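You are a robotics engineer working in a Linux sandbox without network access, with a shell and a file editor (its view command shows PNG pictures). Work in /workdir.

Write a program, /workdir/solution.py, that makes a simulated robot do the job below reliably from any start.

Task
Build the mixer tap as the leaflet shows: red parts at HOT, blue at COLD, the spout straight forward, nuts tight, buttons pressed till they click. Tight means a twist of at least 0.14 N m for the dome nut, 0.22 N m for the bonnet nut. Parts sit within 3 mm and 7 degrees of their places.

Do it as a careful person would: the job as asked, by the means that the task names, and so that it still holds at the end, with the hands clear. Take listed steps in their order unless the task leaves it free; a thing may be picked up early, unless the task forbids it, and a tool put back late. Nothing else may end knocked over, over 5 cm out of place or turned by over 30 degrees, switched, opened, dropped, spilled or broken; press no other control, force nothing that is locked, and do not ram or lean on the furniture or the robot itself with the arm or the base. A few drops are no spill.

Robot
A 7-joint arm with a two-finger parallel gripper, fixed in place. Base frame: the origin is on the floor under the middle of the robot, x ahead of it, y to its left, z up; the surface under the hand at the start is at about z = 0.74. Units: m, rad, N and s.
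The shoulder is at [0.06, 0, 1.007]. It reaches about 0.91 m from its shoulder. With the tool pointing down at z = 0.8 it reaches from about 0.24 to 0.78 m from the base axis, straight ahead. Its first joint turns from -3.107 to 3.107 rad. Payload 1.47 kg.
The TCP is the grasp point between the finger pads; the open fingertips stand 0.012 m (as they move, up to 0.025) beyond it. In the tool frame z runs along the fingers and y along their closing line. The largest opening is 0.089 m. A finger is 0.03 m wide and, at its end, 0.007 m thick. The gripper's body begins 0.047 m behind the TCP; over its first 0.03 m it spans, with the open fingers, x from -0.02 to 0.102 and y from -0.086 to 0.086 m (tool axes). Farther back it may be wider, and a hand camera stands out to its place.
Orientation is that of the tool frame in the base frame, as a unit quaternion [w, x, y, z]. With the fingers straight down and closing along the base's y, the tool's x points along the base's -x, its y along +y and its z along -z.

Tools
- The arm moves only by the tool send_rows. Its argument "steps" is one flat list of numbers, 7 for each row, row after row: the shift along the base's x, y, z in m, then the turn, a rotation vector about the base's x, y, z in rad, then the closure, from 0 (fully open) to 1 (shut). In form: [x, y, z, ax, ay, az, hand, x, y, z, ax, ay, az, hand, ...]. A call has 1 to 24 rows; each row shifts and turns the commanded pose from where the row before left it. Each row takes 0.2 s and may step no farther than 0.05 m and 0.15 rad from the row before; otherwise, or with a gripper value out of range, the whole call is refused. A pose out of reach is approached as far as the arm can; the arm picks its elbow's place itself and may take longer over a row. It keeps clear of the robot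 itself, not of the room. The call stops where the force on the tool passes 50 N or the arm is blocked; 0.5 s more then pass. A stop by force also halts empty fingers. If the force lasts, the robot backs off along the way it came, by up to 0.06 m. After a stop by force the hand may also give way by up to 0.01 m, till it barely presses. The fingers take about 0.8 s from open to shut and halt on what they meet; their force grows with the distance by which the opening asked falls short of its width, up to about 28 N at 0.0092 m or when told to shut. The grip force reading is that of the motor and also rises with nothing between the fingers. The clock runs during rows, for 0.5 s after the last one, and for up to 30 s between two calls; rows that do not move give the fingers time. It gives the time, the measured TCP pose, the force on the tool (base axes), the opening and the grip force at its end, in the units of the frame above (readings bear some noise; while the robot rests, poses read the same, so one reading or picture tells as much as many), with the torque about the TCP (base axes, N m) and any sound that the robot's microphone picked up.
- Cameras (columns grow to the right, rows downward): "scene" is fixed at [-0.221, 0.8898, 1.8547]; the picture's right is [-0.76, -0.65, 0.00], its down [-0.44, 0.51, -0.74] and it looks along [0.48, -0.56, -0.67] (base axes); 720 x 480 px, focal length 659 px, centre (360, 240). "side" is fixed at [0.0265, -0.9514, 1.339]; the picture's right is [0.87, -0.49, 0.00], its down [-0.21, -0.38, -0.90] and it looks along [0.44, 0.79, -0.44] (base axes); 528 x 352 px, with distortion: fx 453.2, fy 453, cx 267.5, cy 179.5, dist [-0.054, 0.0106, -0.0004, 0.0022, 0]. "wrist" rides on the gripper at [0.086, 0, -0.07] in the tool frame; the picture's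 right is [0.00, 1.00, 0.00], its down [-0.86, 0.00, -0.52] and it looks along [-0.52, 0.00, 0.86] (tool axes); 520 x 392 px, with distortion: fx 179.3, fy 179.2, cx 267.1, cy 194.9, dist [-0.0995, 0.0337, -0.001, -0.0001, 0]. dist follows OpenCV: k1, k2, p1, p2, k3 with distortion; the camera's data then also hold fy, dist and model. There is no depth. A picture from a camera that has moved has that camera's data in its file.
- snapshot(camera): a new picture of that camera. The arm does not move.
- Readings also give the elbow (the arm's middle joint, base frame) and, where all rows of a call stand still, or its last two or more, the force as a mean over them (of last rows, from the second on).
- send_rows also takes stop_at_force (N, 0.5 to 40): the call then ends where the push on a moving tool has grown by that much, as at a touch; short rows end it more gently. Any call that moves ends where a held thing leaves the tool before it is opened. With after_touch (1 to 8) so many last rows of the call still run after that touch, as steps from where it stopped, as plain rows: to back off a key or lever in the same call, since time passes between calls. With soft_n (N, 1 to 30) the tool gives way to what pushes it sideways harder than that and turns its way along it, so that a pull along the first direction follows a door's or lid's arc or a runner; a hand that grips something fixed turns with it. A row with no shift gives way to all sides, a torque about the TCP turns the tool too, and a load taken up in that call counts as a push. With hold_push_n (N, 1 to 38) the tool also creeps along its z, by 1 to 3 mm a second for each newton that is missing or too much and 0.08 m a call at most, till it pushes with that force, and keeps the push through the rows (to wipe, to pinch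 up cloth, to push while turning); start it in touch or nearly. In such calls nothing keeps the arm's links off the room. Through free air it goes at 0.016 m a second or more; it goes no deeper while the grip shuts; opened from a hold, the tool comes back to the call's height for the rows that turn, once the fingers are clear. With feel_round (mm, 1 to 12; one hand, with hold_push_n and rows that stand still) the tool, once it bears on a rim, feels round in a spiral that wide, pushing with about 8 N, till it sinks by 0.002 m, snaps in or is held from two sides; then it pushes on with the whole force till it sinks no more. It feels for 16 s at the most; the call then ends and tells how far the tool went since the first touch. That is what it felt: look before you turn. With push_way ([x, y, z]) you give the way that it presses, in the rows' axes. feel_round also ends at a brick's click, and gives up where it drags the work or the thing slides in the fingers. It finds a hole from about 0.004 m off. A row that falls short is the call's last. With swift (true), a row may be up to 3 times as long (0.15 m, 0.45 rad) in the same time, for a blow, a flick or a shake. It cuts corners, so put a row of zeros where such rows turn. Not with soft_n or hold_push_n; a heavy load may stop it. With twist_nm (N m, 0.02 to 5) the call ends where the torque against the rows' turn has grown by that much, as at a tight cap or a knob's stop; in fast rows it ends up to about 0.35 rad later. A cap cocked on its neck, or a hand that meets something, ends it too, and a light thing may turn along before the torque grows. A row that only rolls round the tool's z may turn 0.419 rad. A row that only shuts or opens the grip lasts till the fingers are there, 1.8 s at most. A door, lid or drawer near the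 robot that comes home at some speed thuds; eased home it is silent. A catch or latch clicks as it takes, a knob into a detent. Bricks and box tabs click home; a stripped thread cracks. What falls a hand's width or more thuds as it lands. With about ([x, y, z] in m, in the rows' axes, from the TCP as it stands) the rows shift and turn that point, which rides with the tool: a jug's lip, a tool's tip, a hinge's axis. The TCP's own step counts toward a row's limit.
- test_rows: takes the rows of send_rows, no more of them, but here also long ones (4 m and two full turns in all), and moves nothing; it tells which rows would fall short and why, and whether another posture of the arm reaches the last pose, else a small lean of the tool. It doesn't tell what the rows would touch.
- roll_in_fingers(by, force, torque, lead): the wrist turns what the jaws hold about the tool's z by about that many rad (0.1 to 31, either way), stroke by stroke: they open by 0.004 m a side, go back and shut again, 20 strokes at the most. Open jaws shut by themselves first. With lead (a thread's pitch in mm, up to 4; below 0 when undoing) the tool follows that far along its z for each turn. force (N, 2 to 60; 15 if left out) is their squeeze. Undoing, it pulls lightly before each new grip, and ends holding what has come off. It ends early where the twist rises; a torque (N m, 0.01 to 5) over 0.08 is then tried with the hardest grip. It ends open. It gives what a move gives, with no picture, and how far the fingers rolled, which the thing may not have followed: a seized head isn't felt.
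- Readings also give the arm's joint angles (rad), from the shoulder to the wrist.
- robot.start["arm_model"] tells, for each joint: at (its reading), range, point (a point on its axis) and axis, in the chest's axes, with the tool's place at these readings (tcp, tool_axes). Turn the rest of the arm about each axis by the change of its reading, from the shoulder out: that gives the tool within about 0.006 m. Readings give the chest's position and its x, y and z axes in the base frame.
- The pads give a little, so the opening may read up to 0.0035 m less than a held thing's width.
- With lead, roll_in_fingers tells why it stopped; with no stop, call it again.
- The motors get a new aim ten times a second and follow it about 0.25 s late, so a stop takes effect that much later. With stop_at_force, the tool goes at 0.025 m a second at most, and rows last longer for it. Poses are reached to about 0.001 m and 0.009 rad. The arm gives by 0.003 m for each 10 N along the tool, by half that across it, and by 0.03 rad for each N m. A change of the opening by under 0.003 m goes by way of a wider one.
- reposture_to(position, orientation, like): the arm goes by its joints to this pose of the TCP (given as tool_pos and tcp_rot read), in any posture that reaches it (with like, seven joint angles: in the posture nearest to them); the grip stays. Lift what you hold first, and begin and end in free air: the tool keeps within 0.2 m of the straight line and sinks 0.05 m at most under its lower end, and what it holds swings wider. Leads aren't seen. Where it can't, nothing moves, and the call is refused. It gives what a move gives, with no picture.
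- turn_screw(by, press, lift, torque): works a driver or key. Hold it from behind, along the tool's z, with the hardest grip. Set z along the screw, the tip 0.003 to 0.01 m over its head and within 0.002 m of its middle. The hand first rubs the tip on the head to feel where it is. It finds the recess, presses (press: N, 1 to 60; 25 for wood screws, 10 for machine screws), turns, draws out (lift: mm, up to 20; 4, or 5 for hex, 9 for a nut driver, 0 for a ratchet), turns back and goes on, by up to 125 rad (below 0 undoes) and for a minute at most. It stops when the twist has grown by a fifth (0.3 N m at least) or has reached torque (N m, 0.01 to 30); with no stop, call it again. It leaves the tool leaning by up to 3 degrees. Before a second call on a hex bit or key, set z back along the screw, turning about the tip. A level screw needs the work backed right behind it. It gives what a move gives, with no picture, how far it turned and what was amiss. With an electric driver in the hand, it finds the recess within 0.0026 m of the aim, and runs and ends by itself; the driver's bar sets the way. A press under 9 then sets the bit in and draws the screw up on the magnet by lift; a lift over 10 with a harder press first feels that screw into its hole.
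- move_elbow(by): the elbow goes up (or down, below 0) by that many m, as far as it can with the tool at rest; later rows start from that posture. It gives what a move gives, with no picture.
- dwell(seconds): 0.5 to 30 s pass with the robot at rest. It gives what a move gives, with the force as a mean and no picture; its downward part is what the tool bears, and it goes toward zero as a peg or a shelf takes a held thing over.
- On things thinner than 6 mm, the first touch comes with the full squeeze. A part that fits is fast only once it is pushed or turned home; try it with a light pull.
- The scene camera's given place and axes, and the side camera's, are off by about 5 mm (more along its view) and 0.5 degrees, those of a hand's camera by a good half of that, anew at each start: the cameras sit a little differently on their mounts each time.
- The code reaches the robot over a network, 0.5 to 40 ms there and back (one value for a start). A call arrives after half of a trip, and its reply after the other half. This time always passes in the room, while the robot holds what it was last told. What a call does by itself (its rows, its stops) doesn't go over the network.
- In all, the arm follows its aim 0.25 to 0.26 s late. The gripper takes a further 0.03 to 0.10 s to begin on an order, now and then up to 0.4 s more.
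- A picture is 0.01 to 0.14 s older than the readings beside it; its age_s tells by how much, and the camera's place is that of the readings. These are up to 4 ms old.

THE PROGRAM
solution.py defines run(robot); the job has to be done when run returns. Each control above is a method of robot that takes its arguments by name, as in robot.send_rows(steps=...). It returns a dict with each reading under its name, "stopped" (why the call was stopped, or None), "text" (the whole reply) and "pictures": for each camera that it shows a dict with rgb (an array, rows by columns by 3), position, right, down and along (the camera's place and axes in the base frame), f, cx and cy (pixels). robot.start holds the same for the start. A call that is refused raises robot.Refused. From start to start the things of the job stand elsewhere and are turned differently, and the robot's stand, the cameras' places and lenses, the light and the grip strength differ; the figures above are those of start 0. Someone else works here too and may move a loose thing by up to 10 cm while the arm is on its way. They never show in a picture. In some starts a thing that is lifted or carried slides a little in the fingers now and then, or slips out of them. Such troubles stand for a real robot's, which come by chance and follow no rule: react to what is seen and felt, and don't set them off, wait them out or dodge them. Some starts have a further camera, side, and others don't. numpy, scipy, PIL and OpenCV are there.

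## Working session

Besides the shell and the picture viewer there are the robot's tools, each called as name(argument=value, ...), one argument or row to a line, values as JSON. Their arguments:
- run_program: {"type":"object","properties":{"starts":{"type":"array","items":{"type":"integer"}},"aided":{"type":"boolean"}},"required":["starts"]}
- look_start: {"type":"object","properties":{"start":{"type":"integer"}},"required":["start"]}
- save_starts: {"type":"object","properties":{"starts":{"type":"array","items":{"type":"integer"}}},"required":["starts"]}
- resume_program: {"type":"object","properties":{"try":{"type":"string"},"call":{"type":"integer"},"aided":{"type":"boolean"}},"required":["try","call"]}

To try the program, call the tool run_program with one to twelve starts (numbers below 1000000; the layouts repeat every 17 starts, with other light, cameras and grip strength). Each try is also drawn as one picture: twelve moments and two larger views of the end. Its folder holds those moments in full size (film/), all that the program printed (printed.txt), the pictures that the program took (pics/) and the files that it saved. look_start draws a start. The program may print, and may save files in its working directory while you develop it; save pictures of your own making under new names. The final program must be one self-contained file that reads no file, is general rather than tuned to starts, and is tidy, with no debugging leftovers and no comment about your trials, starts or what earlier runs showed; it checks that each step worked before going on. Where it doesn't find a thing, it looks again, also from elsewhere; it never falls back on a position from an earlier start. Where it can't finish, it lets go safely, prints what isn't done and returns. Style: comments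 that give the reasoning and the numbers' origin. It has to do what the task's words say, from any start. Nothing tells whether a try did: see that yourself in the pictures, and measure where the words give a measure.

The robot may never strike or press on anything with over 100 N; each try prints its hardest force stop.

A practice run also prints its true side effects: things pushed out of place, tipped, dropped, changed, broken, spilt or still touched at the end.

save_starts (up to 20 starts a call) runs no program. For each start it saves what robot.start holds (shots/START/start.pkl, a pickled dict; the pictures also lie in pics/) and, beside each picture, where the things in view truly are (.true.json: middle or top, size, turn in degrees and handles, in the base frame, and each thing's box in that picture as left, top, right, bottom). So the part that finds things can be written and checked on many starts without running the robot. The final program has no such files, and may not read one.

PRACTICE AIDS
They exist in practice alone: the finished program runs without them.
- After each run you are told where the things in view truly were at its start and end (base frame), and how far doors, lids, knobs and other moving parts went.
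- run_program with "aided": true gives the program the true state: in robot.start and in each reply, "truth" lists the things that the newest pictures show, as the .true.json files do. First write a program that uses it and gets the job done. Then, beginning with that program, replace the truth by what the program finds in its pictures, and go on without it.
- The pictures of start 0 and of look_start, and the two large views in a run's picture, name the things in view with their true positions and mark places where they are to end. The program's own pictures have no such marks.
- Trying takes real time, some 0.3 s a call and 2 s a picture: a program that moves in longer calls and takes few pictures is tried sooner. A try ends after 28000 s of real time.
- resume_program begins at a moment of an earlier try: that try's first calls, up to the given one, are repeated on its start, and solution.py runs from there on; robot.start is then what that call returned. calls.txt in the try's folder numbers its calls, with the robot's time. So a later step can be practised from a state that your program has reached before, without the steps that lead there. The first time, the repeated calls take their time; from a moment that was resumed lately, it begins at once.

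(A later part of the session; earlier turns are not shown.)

```bash
cd /workdir/w; cat src/b_view.py src/c_parts.py
```

```text
# ---------------------------------------------------------------------------------------------
# Pictures
# ---------------------------------------------------------------------------------------------

class View:
    """A picture with its camera. `mount` is the camera's error: shift and turn in its own axes.
    `fingers` are the corners of the boxes that hide part of the picture."""

    def __init__(self, picture, mount=np.zeros(6), fingers=()):
        self.picture = picture  #D
        self.rgb = picture["rgb"].astype(np.float32)
        axes = np.column_stack([picture["right"], picture["down"], picture["along"]])
        self.given = np.array(picture["position"], float), Rot.from_matrix(axes).as_matrix()
        self.focal = np.array([picture["f"], picture.get("fy", picture["f"])])
        self.centre = np.array([picture["cx"], picture["cy"]]) - 0.5  # counted from a pixel's edge
        self.lens = np.array(picture.get("dist", np.zeros(5)), float)
        self.remount(mount)
        self.hidden = np.zeros((800, 800), np.uint8)   # by slope of the line of sight, -2 to 2
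        for box in fingers:
            cv2.fillConvexPoly(self.hidden, cv2.convexHull(np.int32(200 * self.slopes(box) + 400)), 1)
            self.hidden[540:] = 1   # the gripper's body
        self.hidden = cv2.dilate(self.hidden, np.ones((13, 13)))

    def remount(self, mount):
        place, axes = self.given
        self.eye = place + axes @ mount[:3]
        self.axes = axes @ Rot.from_rotvec(mount[3:]).as_matrix()

    def slopes(self, points):
        local = (np.asarray(points) - self.eye) @ self.axes
        return np.where(local[..., 2:] > 1e-3, local[..., :2] / np.maximum(local[..., 2:], 1e-3), -9)

    def project(self, points):
        """Pixels of the points; far outside the picture for what is beside or behind the camera."""
        x, y = np.moveaxis(np.clip(self.slopes(points), -3, 3), -1, 0)
        k1, k2, p1, p2, k3 = self.lens
        r2 = x * x + y * y
        gain = np.where(r2 < 5, 1 + r2 * (k1 + r2 * (k2 + r2 * k3)), 9)
        bent = np.stack([x * gain + 2 * p1 * x * y + p2 * (r2 + 2 * x * x),
                         y * gain + p1 * (r2 + 2 * y * y) + 2 * p2 * x * y], -1)
        return bent * self.focal + self.centre

    def shows(self, points):
        """Whether the points are in the picture and clear of the fingers."""
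        pixels, cells = self.project(points), np.int32(np.clip(200 * self.slopes(points) + 400, 0, 799))
        inside = ((pixels > 3) & (pixels < np.array(self.rgb.shape[1::-1]) - 4)).all(-1)
        return inside & (self.hidden[cells[..., 1], cells[..., 0]] == 0)

    def sample(self, image, pixels, how=cv2.INTER_LINEAR):
        return cv2.remap(image, pixels.astype(np.float32), None, how)

    def normals(self, points, ways):
        along = self.project(points + 1e-4 * ways) - self.project(points)
        return along[:, ::-1] * [1, -1] / (np.linalg.norm(along, axis=1, keepdims=True) + 1e-9)

    @cached_property
    def crests(self):
        """Where edges run, as the products of the gradient's two parts, scaled so that a faint edge
        counts nearly as much as a highlight's. Hue is stressed: grey may be as bright as the table."""
        red, green, blue = cv2.split(cv2.GaussianBlur(self.rgb, (0, 0), 0.7))
        smooth = np.dstack([1.5 * green, 3 * (red - green), 3 * (blue - green)])
        x, y = (cv2.Sobel(smooth, -1, *order) / 8 for order in ((1, 0), (0, 1)))
        products = np.dstack([(x * x).sum(2), (x * y).sum(2), (y * y).sum(2)])
        return products / (cv2.dilate(products[..., 0] + products[..., 2], np.ones((3, 3))) + 30)[..., None]

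    def support(self, points, ways):
        """How well edges follow each of several like outlines (outlines, points, 3), from 0 to 1."""
        x, y = self.normals(points[len(points) // 2], ways).T
        crests = self.sample(self.crests, self.project(points))
        return (crests * np.column_stack([x * x, 2 * x * y, y * y])).sum(2).mean(1)

    def edges(self, points, ways, reach):
        """The best edge within `reach` pixels across an outline, for each of its points.

        Returns the edges' pixels, the outline's normals in the picture and the edges' contrast.
        """
        pixels, normal = self.project(points), self.normals(points, ways)
        offsets = np.arange(-reach - 0.75, reach + 0.76, 0.25)
        profile = self.sample(self.rgb, pixels[:, None] + offsets[:, None] * normal[:, None], cv2.INTER_CUBIC)
        slope = np.linalg.norm(profile[:, 4:] - profile[:, :-4], axis=2)
        before, here, after, offsets = slope[:, :-2], slope[:, 1:-1], slope[:, 2:], offsets[3:-3]
        merit = here * (here > before) * (here >= after) * np.exp(-0.5 * (offsets / reach) ** 2)
        best = np.arange(len(points)), merit.argmax(1)
        curve = np.minimum(before[best] - 2 * here[best] + after[best], -1e-6)
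        offset = offsets[best[1]] + 0.25 * np.clip(0.5 * (before[best] - after[best]) / curve, -1, 1)
        return pixels + offset[:, None] * normal, normal, merit[best] * self.shows(points)


def fit_outline(views, outline, guess, reaches, prior=None):
    """Fits the numbers that place `outline(numbers, view)` to the edges, looking ever closer.

    Returns them with the share of the outline in sight that lies within 0.8 pixels of an edge.
    """
    numbers = np.array(guess, float)
    for reach in reaches:
        found = [view.edges(*outline(numbers, view), reach) for view in views]

        def misfit(trial):
            parts = [((view.project(outline(trial, view)[0]) - pixels) * normal).sum(1)[contrast > 6]
                     for view, (pixels, normal, contrast) in zip(views, found)]
            return np.concatenate(parts + [(trial - guess) * (1.0 if prior is None else prior)])

        numbers = least_squares(misfit, numbers, loss="cauchy", f_scale=reach / 5, x_scale="jac",
                                max_nfev=12).x
    hits = np.sum(np.abs(misfit(numbers)[:-len(numbers)]) < 0.8)
    in_sight = sum(view.shows(outline(numbers, view)[0]).sum() for view in views)
    return numbers, hits / max(in_sight, 1)


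def grid(middle, yaw, reach, step):
    """A level grid of points round `middle`, `reach` far along and across `yaw`."""
    along, across = (np.arange(-round(r / step), round(r / step) + 1) * step for r in reach)
    return (middle + along[:, None, None] * heading(yaw)
            + across[None, :, None] * heading(yaw + np.pi / 2))


# ---------------------------------------------------------------------------------------------
# The tap body
# ---------------------------------------------------------------------------------------------

# Measured in calibrated pictures and by touch. The tap's own axes: u points away from the robot,
# v to the left, from the middle post.
BOARD_HALF = (0.0442, 0.1343)
BOARD_TOP = 0.779
SEAT_V = 0.076
SEAT_RIM = (0.0123, 0.0153)
SEAT_TOP = 0.8322
POST_RADIUS = 0.0066
POST_TOP = 0.8718


@dataclass
class Tap:
    middle: np.ndarray
    yaw: float

    def point(self, u, v, z):
        return at_height(self.middle + about_z(self.yaw).apply([u, v, 0]), z)

    def local(self, points):
        return (np.asarray(points) - self.middle) @ about_z(self.yaw).as_matrix()


def spot_board(view):
    """Where the wooden board is, to a few cm: (score up to 2, Tap). It is matched as a frame of
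    wood, round the metal in its middle, with green table round that."""
    step = 0.004
    points = grid(np.array([0.4, 0.0, BOARD_TOP]), 0.0, (0.7, 1.0), step)
    pixels = view.project(points)
    red, green, blue = np.moveaxis(view.sample(view.rgb, pixels) + 1, -1, 0)
    seen = view.shows(points)
    wood = np.float32(seen & (red > 1.12 * green) & (green > 1.15 * blue) & (red < 1.8 * green))
    table = np.float32(seen & (green > 1.04 * red) & (green > blue))
    best = (-np.inf, None)
    for yaw in np.radians(np.arange(-90, 90, 3)):
        u, v, _ = np.moveaxis(np.abs(grid(np.zeros(3), -yaw, (0.18, 0.18), step)), -1, 0)
        board = (u < 0.045) & (v < 0.135)
        frame = np.float32(board & ((u > 0.028) | (v > 0.108)))
        border = np.float32(~board & (u < 0.065) & (v < 0.155))
        score = (cv2.filter2D(wood - table, -1, frame / frame.sum())
                 + cv2.filter2D(table, -1, border / border.sum()))
        cell = np.unravel_index(score.argmax(), score.shape)
        if score[cell] > best[0]:
            best = (score[cell], Tap(at_height(points[cell], 0), yaw))
    return best


def tap_outline(tap, eye, fine):
    """The board's upper edges that stand against the table and, if `fine`, the seats and post."""
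    pieces = []
    for axis in (0, 1):
        for side in (-1, 1):
            if side * tap.local(eye)[axis] < BOARD_HALF[axis]:
                points = np.full(((40, 16)[axis], 3), BOARD_TOP)
                points[:, axis] = side * BOARD_HALF[axis]
                points[:, 1 - axis] = np.linspace(-0.92, 0.92, len(points)) * BOARD_HALF[1 - axis]
                pieces.append((points, np.tile(side * np.eye(3)[axis], (len(points), 1))))
    if fine:
        pieces += [circle((0, v, SEAT_TOP), r, 32) for v in (-SEAT_V, SEAT_V) for r in SEAT_RIM]
        pieces.append(circle((0, 0, POST_TOP), POST_RADIUS, 24))
    points, outward = (np.vstack(part) for part in zip(*pieces))
    return points, np.cross(UP, outward)


def fit_tap(views, rough):
    """The tap's place and the camera's mount together, from views with the hand rolled three ways.

    Returns the tap, the mount and the share of the outline that lies on edges.
    """
    numbers = np.array([*rough.middle[:2], rough.yaw, 0, 0, 0, 0, 0, 0])
    # The mount is known to be right to about 3 mm and 0.3 degrees.
    prior = np.array([1, 1, 1, 100, 100, 100, 100, 100, 100])
    for fine, reaches in ((False, (12, 8, 5)), (True, (4, 2.5, 1.5, 1.5))):
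        models = {view: tap_outline(rough, view.eye, fine) for view in views}

        def outline(trial, view):
            view.remount(trial[3:])
            points, ways = models[view]
            turn = about_z(trial[2]).as_matrix().T
            return points @ turn + [trial[0], trial[1], 0], ways @ turn

        numbers, share = fit_outline(views, outline, numbers, reaches, prior)
    return Tap(at_height(numbers, 0), numbers[2]), numbers[3:], share


def read_hot_side(tap, view):
    """The sign of v at the red label; the labels are on the board's front, under the seats."""
    warmth = {}
    for side in (-1, 1):
        label = np.array([[tap.point(-BOARD_HALF[0], side * SEAT_V + v, z) for v in np.linspace(-0.02, 0.02, 20)]
                          for z in np.linspace(0.751, 0.766, 8)])
        red, _, blue = view.sample(view.rgb, view.project(label)).mean((0, 1))
        warmth[side] = red / blue
    return max(warmth, key=warmth.get)


# ---------------------------------------------------------------------------------------------
# The parts, and the room that they and the hand take
# ---------------------------------------------------------------------------------------------

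def lathe(*profile, x=0):
    """Points on a round piece, from pairs of radius and height in mm."""
    return 0.001 * np.vstack([circle((x, 0, z), radius, 48)[0] for radius, z in profile])


def lobes(z, bevel=0, first=0, last=360):
    """Points on a handle's outline at that height in mm, between two angles in degrees."""
    angles = np.radians(np.arange(first, last + 1, 5))
    radii = 18.9 - bevel + 6.1 * np.cos(3 * angles) + 0.9 * np.cos(6 * angles)
    return 0.001 * (heading(angles) * radii[:, None] + z * UP)


def tube(radius, *line):
    """The straight pieces of a tube along a line of (x, z) in mm."""
    line = np.insert(np.array(line, float), 1, 0, axis=1)
    steps = np.diff(line, axis=0)
    rings = []
    for point, way in zip(line, np.gradient(line, np.cumsum([0, *np.linalg.norm(steps, axis=1)]), axis=0)):
        rings.append(0.001 * point + Rot.from_euler("y", np.arctan2(way[0], way[2])).apply(lathe((radius, 0))))
    return [np.vstack(pair) for pair in zip(rings, rings[1:])]


def cuboid(*spans):
    return 0.001 * np.array(list(product(*spans)), float)


@dataclass(frozen=True, eq=False)
class Kind:
    """Sizes are from calibrated pictures, the heights on the tap from touch."""
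    name: str
    radius: float
    height: float
    pieces: list        # (colour, points) of the convex pieces that it is made of
    top_rims: list = ()
    foot_rims: list = ()
    width: float = 0    # between the pads when it is held
    tips: float = 0     # height of the fingertips over its foot when it is held
    catch: float = 0    # its foot goes no lower than this on the tap unless it is well centred
    rest: float = 0     # where its foot comes to rest on the tap (a nut: on the start of its thread)
    push: float = 0     # enough to slide it on, too little to cock it in the fingers

    def __str__(self):
        return self.name

    @property
    def colour(self):
        return next(colour for colour, _ in self.pieces if colour != "mirror")


STEM_TOP = 0.882
RING = Kind(
    "bearing ring", 0.0185, 0.010, [("white", lathe((18.5, 0), (18.5, 10))), ("hole", lathe((9, 5)))],
    [lathe((18.5, 10)), lathe((11.3, 10))], [lathe((18.5, 0)), lathe((11.3, 0))],
    width=0.037, tips=0.002, catch=0.855, rest=0.816, push=3)
SPOUT = Kind(
    "spout", 0.0183, 0.034,
    [("mirror", lathe((18.3, 0), (18.3, 34))), ("chrome", lathe((18.3, 34))), ("mirror", lathe((11.3, 34))),
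     ("mirror", lathe((10.5, 0), (10.5, 13), x=150)),
     *[("chrome", piece) for piece in tube(8, (17, 17), (45, 17), (136, 39), (146, 36), (150, 27), (150, 12))]],
    [lathe((18.3, 34)), lathe((11.3, 34))], [lathe((11.3, 0))],
    width=0.016, tips=0.007, catch=0.855, rest=0.826, push=5)
DOME = Kind(
    "dome nut", 0.016, 0.021,
    [("mirror", lathe((16, 0), (16, 13))), ("chrome", lathe((16, 13), (14.5, 18), (8.8, 20.1), (3, 21)))],
    [], [lathe((16, 0)), lathe((6.6, 0))],
    width=0.032, tips=0.006, catch=0.872, rest=0.8696, push=4)
CARTRIDGES = [Kind(
    f"{colour} cartridge", 0.0108, 0.074,
    [(colour, lathe((10.8, 0), (10.8, 33))), ("brass", lathe((10.8, 33), (10.8, 37.5))),
     ("brass", lathe((4, 37.5), (3.5, 73.5)))], [lathe((10.8, 37.5)), lathe((3.5, 73.5))], [],
    width=0.008, tips=0.050, catch=0.833, rest=0.808, push=5) for colour in ("red", "blue")]
BONNET = Kind(
    "bonnet nut", 0.0194, 0.026, [("brass", lathe((19, 0), (19, 25), (18.8, 26)))],
    [lathe((18.8, 26)), lathe((4.9, 26))], [lathe((19, 0)), lathe((15.3, 0))],
    width=0.0385, tips=0.008, catch=0.833, rest=0.8284, push=5)
BELL = Kind(
    "bell cover", 0.0245, 0.030,
    [("mirror", lathe((24.6, 0), (22.8, 27))), ("chrome", lathe((22.8, 27), (22.3, 29), (5.3, 30)))],
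    [lathe((22.3, 29)), lathe((5.3, 30))], [lathe((24.5, 0)), lathe((20.5, 0))],
    width=0.049, tips=0.008, catch=0.850, rest=0.824, push=5)
HANDLE = Kind(
    "handle", 0.0255, 0.020,
    [("black", np.vstack([lobes(z, bevel, wing - 60, wing + 60) for z, bevel in ((0, 0), (17.5, 0), (19, 1))]
                         + [lathe((1, 0), (1, 20))])) for wing in (0, 120, 240)],
    [lobes(19, 1), lathe((4.2, 19.5))], [lobes(0), lathe((4.2, 0))],
    width=0.0427, tips=0.004, catch=STEM_TOP, rest=0.854, push=9)
BUTTONS = [Kind(
    f"{colour} button", 0.009, 0.012, [(colour, lathe((8.6, 0), (8.8, 11.2), (7, 12)))],
    [lathe((8.7, 11.4))], [lathe((8.6, 0)), lathe((4.2, 0))],
    width=0.018, tips=0.003, catch=STEM_TOP, rest=0.8745, push=6) for colour in ("red", "blue")]
# Not parts of the tap, but in the way: the wooden block, and the leaflet from its lower edge.
BLOCK = Kind("wooden block", 0.065, 0.022, [("wood", cuboid((-60, 60), (-25, 25), (0, 22)))])
LEAFLET = Kind("leaflet", 0.21, 0.265,
               [("any", np.vstack([cuboid([x], (-210, 210), [z]) for x, z in ((0, 0), (158, 265))]))])

LEAFLET_SLOPE = 265 / 158
LEAFLET_STAND = cuboid([193], (-210, 210), [0])
CARTRIDGE_BODY = 0.0375   # the coloured part; above it is the stem
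STEM_RADIUS = 0.004
SPOUT_LENGTH = 0.161      # from the hub's axis to the far side of the nozzle
SPOUT_HOLD = 0.040        # held on its tube, near its centre of mass: by the hub it swings down
TUBE_HEIGHT = 0.017       # of the tube's middle there
# One pad lies on a wing's tip and the other across the two other wings, so the hole is off centre.
HANDLE_OFFSET = 0.0055
SPOUT_SPIN = np.radians(87)   # on its side it rests on its hub and its thinner nozzle


@dataclass(eq=False)
class Part:
    """`foot` is the middle of its underside. Its own z is its axis, its x the tube or a wing."""
    kind: Kind
    foot: np.ndarray
    frame: Rot

    @property
    def axis(self):
        return self.frame.apply(UP)

    @property
    def yaw(self):
        return np.arctan2(*self.frame.apply([1, 0, 0])[1::-1])

    @property
    def upright(self):
        return self.axis[2] > 0.9

    @property
    def lying(self):
        return abs(self.axis[2]) < 0.5

    def point(self, local):
        return self.foot + self.frame.apply(local)

    def pieces(self):
        """Its pieces where they are, from the lowest up."""
        placed = [(colour, self.point(points)) for colour, points in self.kind.pieces]
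        return sorted(placed, key=lambda piece: round(piece[1][:, 2].mean(), 4))

    def middles(self):
        return self.point([points.mean(0) for _, points in self.kind.pieces])

    def moved(self, shift, turn):
        return Part(self.kind, shift + turn.apply(self.foot), turn * self.frame)

    def flipped(self):
        """The same outline with the ends exchanged."""
        return Part(self.kind, self.point(self.kind.height * UP), self.frame * Rot.from_rotvec([np.pi, 0, 0]))

    @cached_property
    def cloud(self):
        return self.point(np.vstack([points for _, points in self.kind.pieces]))

    @cached_property
    def solids(self):
        kind, middle = self.kind, self.point([0, 0, self.kind.height / 2])
        if kind is LEAFLET:   # with its stand behind it
            return [solid(self.point([0.1, 0, 0]), self.yaw, (0.1, kind.radius), TABLE + 0.1 * LEAFLET_SLOPE,
                          slope=LEAFLET_SLOPE)]
        if self.lying or kind is BLOCK:
            yaw = np.arctan2(*self.axis[1::-1]) if self.lying else self.yaw
            points = about_z(-yaw).apply(self.cloud)
            low, high = points.min(0), points.max(0)
            return [solid(about_z(yaw).apply((low + high) / 2), yaw, (high - low)[:2] / 2, high[2])]
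        found = [solid(middle, 0, (0, 0), middle[2] + kind.height / 2, rounded=kind.radius)]
        if kind is SPOUT:   # the tube rises to 0.047; fingers fit under it once it is on the tap
            found += [solid(self.point([x, 0, 0]), self.yaw, (half, 0), self.foot[2] + top, 0.009,
                            self.foot[2] - 0.002) for x, half, top in ((0.03, 0.02, 0.035), (0.1, 0.052, 0.047))]
        return found

    def skin(self):
        """Points on its outside, for when it is carried."""
        kind = self.kind
        top = CARTRIDGE_BODY if kind in CARTRIDGES else kind.height
        points = [circle((0, 0, z), kind.radius, 10)[0] for z in (0, top)] + [[[0, 0, kind.height]]]
        if kind is SPOUT:
            points += [[[x, y, 0] for x in np.linspace(0.03, SPOUT_LENGTH, 10) for y in (-0.008, 0.008)]]
        return self.point(np.vstack(points))


def standing(kind, foot, yaw=0.0):
    return Part(kind, np.array(foot, float), about_z(yaw))


def resting(kind, middle, frame):
    """A part turned like that on the table, with the middle of its axis over `middle`."""
    lowest = min(frame.apply(points)[:, 2].min() for _, points in kind.pieces)
    return Part(kind, at_height(middle - frame.apply(kind.height / 2 * UP), TABLE - lowest), frame)


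def laid(kind, middle, towards, spin=np.pi):
    """A part on its side, its top pointing `towards`; `spin` is about its own axis."""
    return resting(kind, middle, Rot.from_euler("ZYZ", [towards, np.pi / 2, spin]))


def settled(part):
    """The part once it has tipped the rest of the way onto its foot, or dropped onto the table."""
    frame = Rot.align_vectors([UP], [part.axis])[0] * part.frame if part.upright else part.frame
    return resting(part.kind, part.point(part.kind.height / 2 * UP), frame)


def solid(middle, yaw, half, top, rounded=0.0, bottom=-1.0, slope=0.0):
    """An upright box with rounded corners; its top may rise along `yaw`."""
    return (middle[0], middle[1], yaw, *half, rounded, top, bottom, slope)


def stray_solid(spot):
    """Room for an unknown thing as large as most of the parts."""
    return solid(spot, 0, (0, 0), TABLE + 0.03, rounded=0.015)


def clearance(points, solids):
    """The least distance from any of the points to any of the solids."""
    points = np.reshape(points, (-1, 3))
    least, low, high = 1.0, points.min(0), points.max(0)
    for x, y, yaw, half_u, half_v, rounded, top, bottom, slope in solids:
        span = np.hypot(half_u, half_v) + rounded + 0.03
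        if x + span < low[0] or x - span > high[0] or y + span < low[1] or y - span > high[1]:
            continue
        dx, dy = points[:, 0] - x, points[:, 1] - y
        u, v = dx * np.cos(yaw) + dy * np.sin(yaw), dy * np.cos(yaw) - dx * np.sin(yaw)
        aside = np.hypot(np.maximum(abs(u) - half_u, 0), np.maximum(abs(v) - half_v, 0)) - rounded
        over = np.maximum((points[:, 2] - top - slope * u) / np.hypot(1, slope), bottom - points[:, 2])
        apart = np.maximum(aside, over) if rounded else np.where(aside > 0, np.maximum(aside, over), over)
        least = min(least, apart.min())
    return least


def finger_boxes(opening):
    """Spans along x, y and z in the tool frame."""
    tip, pad = tip_length(opening), opening / 2
    # A finger thickens towards its joints: (thickness, from, to) behind its tip.
    finger = ((0.008, 0, 0.02), (0.012, 0.02, 0.04), (0.025, 0.04, 0.052), (0.036, 0.052, 0.065),
              (0.042, 0.065, 0.11))
    return [((-0.015, 0.015), (side * pad, side * (pad + thick)), (tip - to, tip - start))
            for thick, start, to in finger for side in (-1, 1)]


@lru_cache(None)
def hand_skin(opening):
    """Points on the outside of fingers, gripper, camera and wrist, in the tool frame."""
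    boxes = finger_boxes(opening) + [
        ((-0.02, 0.02), (-0.045, 0.045), (-0.077, -0.047)), ((-0.038, 0.038), (-0.045, 0.045), (-0.13, -0.077)),
        ((0.062, 0.105), (-0.019, 0.019), (-0.13, -0.047)), ((-0.065, 0.06), (-0.05, 0.05), (-0.3, -0.13))]
    points = []
    for box in boxes:
        spacing = 0.01 if box[2][1] > -0.1 else 0.03
        counts = [int(np.ceil(abs(b - a) / spacing)) + 1 for a, b in box]
        cells = np.argwhere(np.ones(counts)) / (np.array(counts) - 1)
        on_edge = np.isin(cells, (0, 1)).sum(1) + (cells[:, 2] == 1) >= 2
        points.append(np.array(box)[:, 0] + cells[on_edge] * np.diff(box).T)
    return np.vstack(points)


@dataclass
class Grasp:
    """A pose of the tool at a part, and how wide the fingers are to close and to come in."""
    part: Part
    point: np.ndarray
    frame: Rot
    width: float
    lean: float = 0.0
    exact: bool = False

    @property
    def opening(self):
        return self.width + 0.012

    def backed(self, by):
        return self.point - by * self.frame.apply(UP)

    def carried_to(self, part):
        """The same hold with the part standing elsewhere."""
        turn = part.frame * self.part.frame.inv()
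        return replace(self, part=part, point=part.foot + turn.apply(self.point - self.part.foot),
                       frame=turn * self.frame)

    def righted(self):
        """How the part is turned once the tool has swung back, if that helps to stand it up."""
        part, along = self.part, self.frame.apply(UP)
        if part.lying and along @ part.axis < -0.4:
            # The spout tips onto its foot from 40 degrees; a finger would be under it at the end.
            angle = np.pi / 2 - (0.35 if part.kind is SPOUT else 0)
            return Rot.from_rotvec(angle * np.cross(part.axis, UP)) * part.frame
        if part.axis[2] < -0.5 and self.lean > 0.8:
            return Rot.from_rotvec(-np.pi / 2 * self.frame.apply([0, 1, 0])) * part.frame
        return None

    def lowest(self):
        return self.point[2] + self.frame.apply(hand_skin(self.opening))[:, 2].min()

    def in_tool(self):
        back = self.frame.inv()
        return self.part.moved(-back.apply(self.point), back)

    def room(self, solids):
        """The open hand's clearance there and on its way in; below 0 if the arm can't get there."""
        if not (reachable(self.point, self.frame) and reachable(self.backed(HOVER), self.frame)):
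            return -1.0
        if self.lowest() < TABLE - 0.002:
            return -1.0
        skin = self.frame.apply(hand_skin(self.opening))
        return clearance([self.backed(by) + skin for by in (0, HOVER / 3, HOVER / 1.5, HOVER)], solids)


HOVER = 0.09   # from this far back the camera sees the whole part over the fingertips


def pinch(part, where, width, face, lean, exact):
    """Takes a part with the fingertips' lowest corner at the height of `where`. The more the tool
    leans, the nearer to that corner the part is held, so that the pads still cover it."""
    frame = tool_frame(face, lean)
    on_pad = -0.012 * np.clip(lean / 0.7, -1, 1)
    lift = (0.015 - abs(on_pad)) * abs(np.sin(lean))
    return Grasp(part, where + lift * UP - frame.apply([on_pad, 0, tip_length(width)]), frame, width,
                 lean, exact)


def grasps(part, lean, exact=False):
    """The ways to take the part with that lean; if `exact`, only those that serve to fit it."""
    kind = part.kind
    if kind is SPOUT:
        # On its side it is taken leaning towards its top, on its foot leaning towards the robot.
        found, tube = [], heading(part.yaw)
        towards = np.arctan2(*-part.axis[1::-1]) if part.lying else azimuth(part.foot)
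        along = tool_frame(towards, lean).apply(UP)
        behind = tip_length(kind.width) - (0.006 if part.lying else TUBE_HEIGHT - kind.tips)
        for side in (1, -1):
            closing = side * np.cross(tube, along) / np.linalg.norm(np.cross(tube, along))
            frame = Rot.from_matrix(np.column_stack([np.cross(closing, along), closing, along]))
            # With the camera on the nozzle's side, joint 7 could not bring the spout to its place.
            if not exact or frame.apply([1, 0, 0]) @ tube < 0:
                found.append(Grasp(part, part.point([SPOUT_HOLD, 0, TUBE_HEIGHT]) - behind * along, frame,
                                   kind.width, lean, exact))
        return found
    if part.lying:
        faces = np.arctan2(*part.axis[1::-1]) + np.array([np.pi, 0])
    elif kind is HANDLE:
        faces = part.yaw + np.radians(np.arange(30, 360, 60) if exact else np.arange(0, 360, 10))
    else:
        faces = np.radians(np.arange(0, 360, 10))
    found = []
    for face in faces:
        closing = heading(face + np.pi / 2)
        where = part.point([0, 0, 0.7 * CARTRIDGE_BODY if kind in CARTRIDGES else kind.height / 2])
        across = part.cloud @ closing
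        if part.lying:   # the pads reach well under its widest line
            where[2] = max(part.cloud[across > across.max() - 1e-4, 2].mean() - 0.008, TABLE + 0.002)
        else:
            where[2] = part.cloud[:, 2].min() + kind.tips
            if kind is HANDLE:
                where += HANDLE_OFFSET * np.sin(3 * (face - part.yaw)) * closing
        found.append(pinch(part, where, np.ptp(across) if part.lying or kind is HANDLE else kind.width,
                           face, lean, exact))
    return found


ENOUGH_ROOM = 0.004   # pose and picture errors together stay well under this
AMPLE_ROOM = 0.015


def best_grasp(candidates, solids, least=ENOUGH_ROOM):
    """The candidate with the most room, up to what is ample, and then with the least roll."""
    rated = [(min(room, AMPLE_ROOM) - 0.001 * abs(wrap(azimuth(g.point) - face_of(g.frame))), i)
             for i, g in enumerate(candidates) if (room := g.room(solids)) >= least]
    return candidates[max(rated)[1]] if rated else None


def next_grasp(part, solids):
    """From straight above if the part stands; else leaning far, so that a swing back rights it."""
    if part.upright:
        return best_grasp(grasps(part, 0.0, True), solids)
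    found = [g for lean in ((0.5, 0.45) if part.kind is SPOUT else (1.1, 1.0)) for g in grasps(part, lean)]
    return best_grasp([g for g in found if g.righted()], solids)


def any_grasp(part, solids, least=ENOUGH_ROOM):
    """Just to move the part: leaning as little as gives room, or as reaches it."""
    found = [grasp for lean in (0.0, 0.3, -0.3, 0.45, 0.6, 0.7, 0.8, 0.9, 1.0, 1.1)
             if (grasp := best_grasp(grasps(part, lean), solids, least))]
    return max(found, key=lambda g: min(g.room(solids), AMPLE_ROOM) - 0.005 * abs(g.lean), default=None)


TABLE_U, TABLE_V = (-0.30, 0.40), 0.62   # the table's edges in the tap's axes; behind it is a wall
# The tap body in mm: boxes by their half sizes along u and v, then its three sockets by their radius.
TAP_BOXES = (((45, 135), 0, 40), ((12, 158), 0, 7), ((26, 102), 40, 52), ((19, 95), 52, 77))
TAP_SOCKETS = ((-SEAT_V, 18, 93), (0, 11, 132), (SEAT_V, 18, 93))


def tap_solids(tap):
    found = [solid(tap.middle, tap.yaw, 0.001 * np.array(half), TABLE + 0.001 * top) for half, _, top in TAP_BOXES]
    found += [solid(tap.point(0, v, 0), 0, (0, 0), TABLE + 0.001 * top, 0.001 * r) for v, r, top in TAP_SOCKETS]
    return found + [solid(tap.point(TABLE_U[1] + 0.1, 0, 0), tap.yaw, (0.1, 1.0), 2.0)]


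def tap_clouds(tap):
    found = [cuboid((-u, u), (-v, v), heights) for (u, v), *heights in TAP_BOXES]
    found += [lathe((r, 70), (r, top)) + [0, v, 0] for v, r, top in TAP_SOCKETS]
    return [tap.point(0, 0, TABLE) + about_z(tap.yaw).apply(points) for points in found]
```

```bash
cd /workdir/w; cat src/d_see.py
```

```text
# ---------------------------------------------------------------------------------------------
# Finding the parts
# ---------------------------------------------------------------------------------------------

# Mean and spread of log(red / green), log(blue / green) and log(green), each less the table's own
# nearby, which takes out the light and the camera's cast. Measured on the things themselves.
COLOURS = {
    "table": ((0.0, 0.0, -0.1), (0.035, 0.035, 0.22)),
    "black": ((0.11, 0.10, -0.5), (0.06, 0.06, 0.6)),
    "white": ((0.13, 0.10, 0.55), (0.06, 0.07, 0.35)),
    "chrome": ((0.14, 0.09, 0.3), (0.06, 0.07, 0.5)),
    "brass": ((0.32, -0.7, 0.0), (0.13, 0.35, 0.8)),
    "wood": ((0.37, -0.33, 0.0), (0.08, 0.2, 0.6)),
    "red": ((1.1, -0.05, -0.7), (0.3, 0.13, 0.6)),
    "blue": ((-0.43, 0.55, -0.2), (0.22, 0.17, 0.6)),
}
CELL = 0.002
CHART_LEVEL = TABLE + 0.015   # half way up most parts, so that the views agree on where they are


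class Chart:
    """A picture redrawn as the table from above, as votes for each colour.

    A vote is positive where the colour shows, negative where bare table does, and nil where the
    table is hidden. Near and steep parts of the view count most, as they have the most pixels.
    """

    def __init__(self, view, tap):
        self.tap, self.eye = tap, view.eye
        points = grid(tap.point(np.mean(TABLE_U), 0, CHART_LEVEL), tap.yaw,
                      (np.ptp(TABLE_U) / 2 + 0.2, TABLE_V + 0.2), CELL)
        self.corner = tap.local(points[0, 0])[:2]
        pixels = view.project(points)
        density = (view.eye[2] - TABLE) * 0.31 ** 2 / np.linalg.norm(points - view.eye, axis=2) ** 3
        table = np.array([tap.point(u, v, TABLE) for u in TABLE_U for v in (-TABLE_V, TABLE_V)])
        on_table = cv2.erode(self.fill(np.zeros(density.shape, np.uint8), table, 1), np.ones((13, 13)))
        self.weight = np.float32(np.minimum(density, 1.5) * (density > 0.12) * view.shows(points) * on_table)

        red, green, blue = cv2.split(np.log(cv2.GaussianBlur(view.sample(view.rgb, pixels), (0, 0), 0.6) + 4))
        tones = np.dstack([red - green, blue - green, green])
        bare = np.float32((self.weight > 0) & (tones[..., 0] < -0.02) & (tones[..., 1] < 0))
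        for _ in range(3):   # the table's own tone nearby, ever more strictly from bare table alone
            sums = np.dstack([tones * bare[..., None], bare])
            local = cv2.blur(sums, (61, 61)) + 0.05 * np.float32(cv2.mean(sums)) / (bare.mean() + 1e-6)
            relative = tones - local[..., :3] / (local[..., 3:] + 1e-6)
            bare = self.likeness(relative, "table") * (self.weight > 0)
        self.votes = {"any": 1 - 2 * bare, "mirror": 0.5 - 0.7 * bare,   # chrome sides mirror the table
                      "hole": np.tanh(1 - 5 * relative[..., 2])}
        for colour in COLOURS.keys() - {"table"}:
            self.votes[colour] = (1.3 * self.likeness(relative, colour) - 0.3) * (1 - bare) - bare

    @staticmethod
    def likeness(tones, colour):
        """From 1 at the colour's mean, by a half at two spreads from it, to 0."""
        mean, spread = np.float32(COLOURS[colour])
        return 1 / (1 + (np.square((tones - mean) / spread).sum(-1) / 4) ** 2)

    def shadow(self, points):
        """Where the points show in the chart, as column and row."""
        drop = np.maximum(self.eye[2] - points[..., 2:], 0.02)
        seen = self.eye + (points - self.eye) * (self.eye[2] - CHART_LEVEL) / drop
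        return ((self.tap.local(seen)[..., :2] - self.corner) / CELL)[..., ::-1]

    def fill(self, image, points, value, origin=0):
        hull = cv2.convexHull(np.int32(np.round(16 * (self.shadow(points) - origin))))
        return cv2.fillConvexPoly(image, hull, value, cv2.LINE_8, 4)

    def cover(self, clouds, margin):
        """Takes the votes away from where known things show."""
        hidden = np.zeros(self.weight.shape, np.uint8)
        for points in clouds:
            self.fill(hidden, points, 1)
        self.weight[cv2.dilate(hidden, np.ones((2 * margin + 1,) * 2)) > 0] = 0

    def match(self, pieces, reach):
        """Votes for these pieces, and the most there could be, for shifts of up to `reach` cells."""
        result = np.zeros((2, 2 * reach + 1, 2 * reach + 1), np.float32)
        shadow = self.shadow(np.vstack([points for _, points in pieces]))
        low = np.maximum(np.floor(shadow.min(0)), reach).astype(int)
        high = np.minimum(np.ceil(shadow.max(0)) + 1, np.array(self.weight.shape[::-1]) - reach).astype(int)
        window = np.s_[low[1] - reach:high[1] + reach, low[0] - reach:high[0] + reach]
        if (high <= low).any() or not self.weight[window].any():
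            return result
        colours = list(dict.fromkeys(colour for colour, _ in pieces))
        labels = np.zeros((high - low)[::-1], np.uint8)
        for colour, points in pieces:
            self.fill(labels, points, 1 + colours.index(colour), low)
        for label, colour in enumerate(colours, 1):
            result[0] += cv2.matchTemplate(self.votes[colour][window] * self.weight[window],
                                           np.float32(labels == label), cv2.TM_CCORR)
        result[1] = cv2.matchTemplate(self.weight[window], np.float32(labels > 0), cv2.TM_CCORR)
        return result


def match(part, charts, reach):
    """Shifts the part by up to `reach` to where it has most votes.

    Returns those votes, their share of the most there could be, and the shifted part.
    """
    cells, pieces = round(reach / CELL), part.pieces()
    votes, most = sum(chart.match(pieces, cells) for chart in charts)
    best = np.unravel_index(votes.argmax(), votes.shape)
    shift = about_z(charts[0].tap.yaw).apply([*(np.array(best) - cells) * CELL, 0])
    return votes[best], votes[best] / (most[best] + 1e-6), part.moved(shift, Rot.identity())


def find_leaflet(charts, views):
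    """Its sheet is matched anywhere behind the tap, then fitted by its lower corners' edges."""
    tap = charts[0].tap
    _, share, rough = max((match(standing(LEAFLET, tap.point(0.17, 0, TABLE), tap.yaw + turn), charts, 0.12)
                           for turn in np.radians(np.arange(-21, 22, 3))), key=lambda result: result[0])
    if share < 0.6:
        return None
    left, right, left_top, right_top = LEAFLET.pieces[0][1]
    ends = ((left, right), (left, (left + left_top) / 2), (right, (right + right_top) / 2))
    points = np.vstack([np.linspace(a, b, 30) for a, b in ends])
    ways = np.repeat([b - a for a, b in ends], 30, 0)

    def placed(numbers):
        return standing(LEAFLET, at_height(numbers, TABLE), numbers[2])

    numbers, _ = fit_outline(views, lambda n, _: (placed(n).point(points), placed(n).frame.apply(ways)),
                             [*rough.foot[:2], rough.yaw], (6, 3, 2))
    say('leaflet', share, _, tap.local(placed(numbers).foot), np.degrees(numbers[2] - tap.yaw))  #D
    return placed(numbers)


@lru_cache(None)
def poses(kind):
    """The ways a thing can rest on the table, with its first piece over the origin."""
    def turns(span, step):
        return np.radians(np.arange(0, span, step))

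    yaws = {SPOUT: turns(360, 5), HANDLE: turns(120, 10), BLOCK: turns(180, 5)}.get(kind, [0.0])
    found = [standing(kind, TABLE * UP, yaw) for yaw in yaws]
    if kind is SPOUT:
        found += [laid(kind, np.zeros(3), yaw, spin) for yaw in yaws for spin in (-SPOUT_SPIN, SPOUT_SPIN)]
    elif kind is not BLOCK:   # which end of a short part is which only a close look tells
        yaws = turns(360, 10) if kind in CARTRIDGES else turns(180, 15)
        found += [laid(kind, np.zeros(3), yaw) for yaw in yaws]
    return [part.moved(-at_height(part.middles()[0], 0), Rot.identity()) for part in found]


def standing_out(charts, colour):
    """The mean over the charts of the votes in favour of a colour."""
    votes = sum(chart.weight * np.maximum(chart.votes[colour], 0) for chart in charts)
    return votes / (sum(chart.weight for chart in charts) + 0.05)


def spots(charts, least):
    """Places where something not yet covered stands out from the table by at least that much."""
    blurred = cv2.GaussianBlur(standing_out(charts, "any"), (0, 0), 3.5)
    cells = np.argwhere((blurred > least) & (blurred == cv2.dilate(blurred, np.ones((11, 11)))))
    return [charts[0].tap.point(*(charts[0].corner + cell * CELL), 0) for cell in cells]


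def find_things(charts, wanted):
    """Explains what stands out from the table by the wanted kinds.

    Returns the things found, and the places of whatever else stands out.
    """
    tap, corner = charts[0].tap, charts[0].corner

    def cells(points):
        return tuple(np.int32((tap.local(points)[..., :2] - corner) / CELL).T)

    def explain(spot):
        """For each kind, its votes and best pose there. Parts mostly stand, so that wins a tie."""
        best = {kind: (0, None) for kind in wanted}
        for kind in best:
            for pose in poses(kind) if shown[kind.colour][cells(spot)] > 0.15 else ():
                if shown["any"][cells(spot + pose.middles())].min() > 0.25:
                    votes, share, part = match(pose.moved(spot, Rot.identity()), charts, 0.014)
                    votes *= 1 if part.upright else 0.9
                    if share > 0.15 and votes > best[kind][0]:   # true matches have 0.3 or more
                        best[kind] = (votes, part)
        return *max(best.values(), key=lambda result: result[0]), best, spot

    # The best explanation goes first and takes its votes along, so that none is counted twice.
    shown = {colour: cv2.dilate(standing_out(charts, colour), np.ones((9, 9))) for colour in charts[0].votes}
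    queue, things = [explain(spot) for spot in spots(charts, 0.22)], []
    while queue:
        queue.sort(key=lambda entry: entry[0])
        votes, part, best, spot = queue.pop()
        if votes < 15:   # a button seen just once, from afar, has more
            break
        if match(part, charts, 0)[0] < 0.85 * votes:
            queue.append(explain(spot))
            continue
        things.append((best, spot))
        for chart in charts:
            chart.cover([points for _, points in part.pieces()], 2)
    # Ring and dome nut look much alike from afar; that there is just one of each settles it.
    votes = np.reshape([[best[kind][0] for kind in wanted] for best, _ in things], (-1, len(wanted)))
    named = {i: things[i][0][wanted[j]][1] for i, j in zip(*linear_sum_assignment(-np.log1p(votes)))
             if votes[i, j] > 0}
    for i, part in named.items(): part.score = (things[i][0][part.kind][0], match(part, charts, 0)[1]); part.second = max((v / part.score[0], k.name[:4]) for k, (v, _) in [*things[i][0].items(), (LEAFLET, (0, 0))] if k is not part.kind)  #D
    return list(named.values()), [spot for i, (_, spot) in enumerate(things) if i not in named] + spots(charts, 0.5)


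def outline_of(part, eye):
    """Where the part should show edges from there: its silhouette and the rims that face the eye.

    Returns points and the outline's direction at each, in the part's own axes.
    """
    eye = part.frame.inv().apply(eye - part.foot)
    sight = Rot.align_vectors([UP], [part.kind.pieces[0][1].mean(0) - eye])[0]

    def flat(points):
        seen = sight.apply(points - eye)
        return seen[:, :2] / seen[:, 2:] * np.linalg.norm(eye)

    def dotted(loop):
        loop = np.vstack([loop, loop[:1]])
        length = np.cumsum([0, *np.linalg.norm(np.diff(loop, axis=0), axis=1)])
        marks = np.arange(0, length[-1], 0.0012)
        here, ahead = (np.column_stack([np.interp(marks + by, length, x) for x in loop.T]) for by in (0, 1e-4))
        return np.hstack([here, (ahead - here) / 1e-4])

    def inside(points, loop):
        corners = flat(loop)
        sides = np.roll(corners, -1, 0) - corners
        normals = sides[:, ::-1] * [1, -1] / (np.linalg.norm(sides, axis=1, keepdims=True) + 1e-12)
        return (flat(points) @ normals.T - (corners * normals).sum(1) < 1e-4).all(1)

    loops = [points[cv2.convexHull(np.float32(1000 * flat(points)), returnPoints=False)[:, 0]]
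             for colour, points in part.kind.pieces if colour != "hole"]
    found = []
    for i, loop in enumerate(loops):
        dots = dotted(loop)
        # Step just outside the piece: where another one goes on from there, no edge shows.
        outside = dots[:, :3] + 0.02 * (dots[:, :3] - loop.mean(0))
        found.append(dots[~np.any([inside(outside, other) & (j != i) for j, other in enumerate(loops)], 0)])
    rims = part.kind.top_rims if eye[2] > part.kind.height + 0.02 else part.kind.foot_rims if eye[2] < -0.02 else ()
    return np.hsplit(np.vstack(found + [dotted(rim) for rim in rims]), 2)


def fit_part(part, view, axes, pivot, spans, spreads):
    """Fits a part to the picture's edges by two shifts and a turn about `pivot`, along and about
    the three `axes`. They are searched for within `spans`, and likelier within `spreads`.

    Returns the part and the share of its outline that lies on edges.
    """
    points, ways = outline_of(part, view.eye)
    points, ways = part.point(points) - pivot, part.frame.apply(ways)
    in_sight = view.shows(points + pivot)
    if in_sight.mean() < 0.4:
        return part, 0.0
    points, ways = points[in_sight], ways[in_sight]

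    def outline(numbers, _=None):
        turn = Rot.from_rotvec(numbers[2] * axes[2])
        return pivot + turn.apply(points) + numbers[:2] @ axes[:2], turn.apply(ways)

    steps = 0.0006, 0.0006, 0.001 / np.linalg.norm(points, axis=1).max()   # under a pixel each
    a, b, turns = (np.arange(-(span // step), span // step + 1) * step for span, step in zip(spans, steps))
    shifts, trials = np.array(list(product(a, b))), []
    for turn in turns:
        turned, turned_ways = outline(np.array([0, 0, turn]))
        numbers = np.column_stack([shifts, np.full(len(shifts), turn)])
        merit = (view.support(turned + (shifts @ axes[:2])[:, None], turned_ways)
                 - 0.02 * np.log1p(np.square(numbers / spreads)).sum(1))
        trials.append((merit.max(), numbers[merit.argmax()]))
    numbers, share = fit_outline([view], outline, max(trials, key=lambda trial: trial[0])[1], (1.5, 1.2),
                                 1 / np.array(spreads))
    turn = Rot.from_rotvec(numbers[2] * axes[2])
    return part.moved(pivot - turn.apply(pivot) + numbers[:2] @ axes[:2], turn), share


def fit_on_table(part, view):
    """From a place that is right to a few mm."""
    turn = 0.07 if part.kind is SPOUT else 0.2 if part.lying or part.kind is HANDLE else 0
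    return fit_part(part, view, np.eye(3), part.middles().mean(0), (0.005, 0.005, turn),
                    (0.005, 0.005, turn + 1e-4))


def which_way_up(part, view):
    return fit_on_table(part, view)


def fit_in_hand(part, view, point, frame):
    """Between the pads a part can slide two ways and swing about their closing line."""
    return fit_part(part, view, frame.apply(np.eye(3)[[0, 2, 1]]), point, (0.012, 0.02, 0.15),
                    (0.001, 0.001, 0.015))
```

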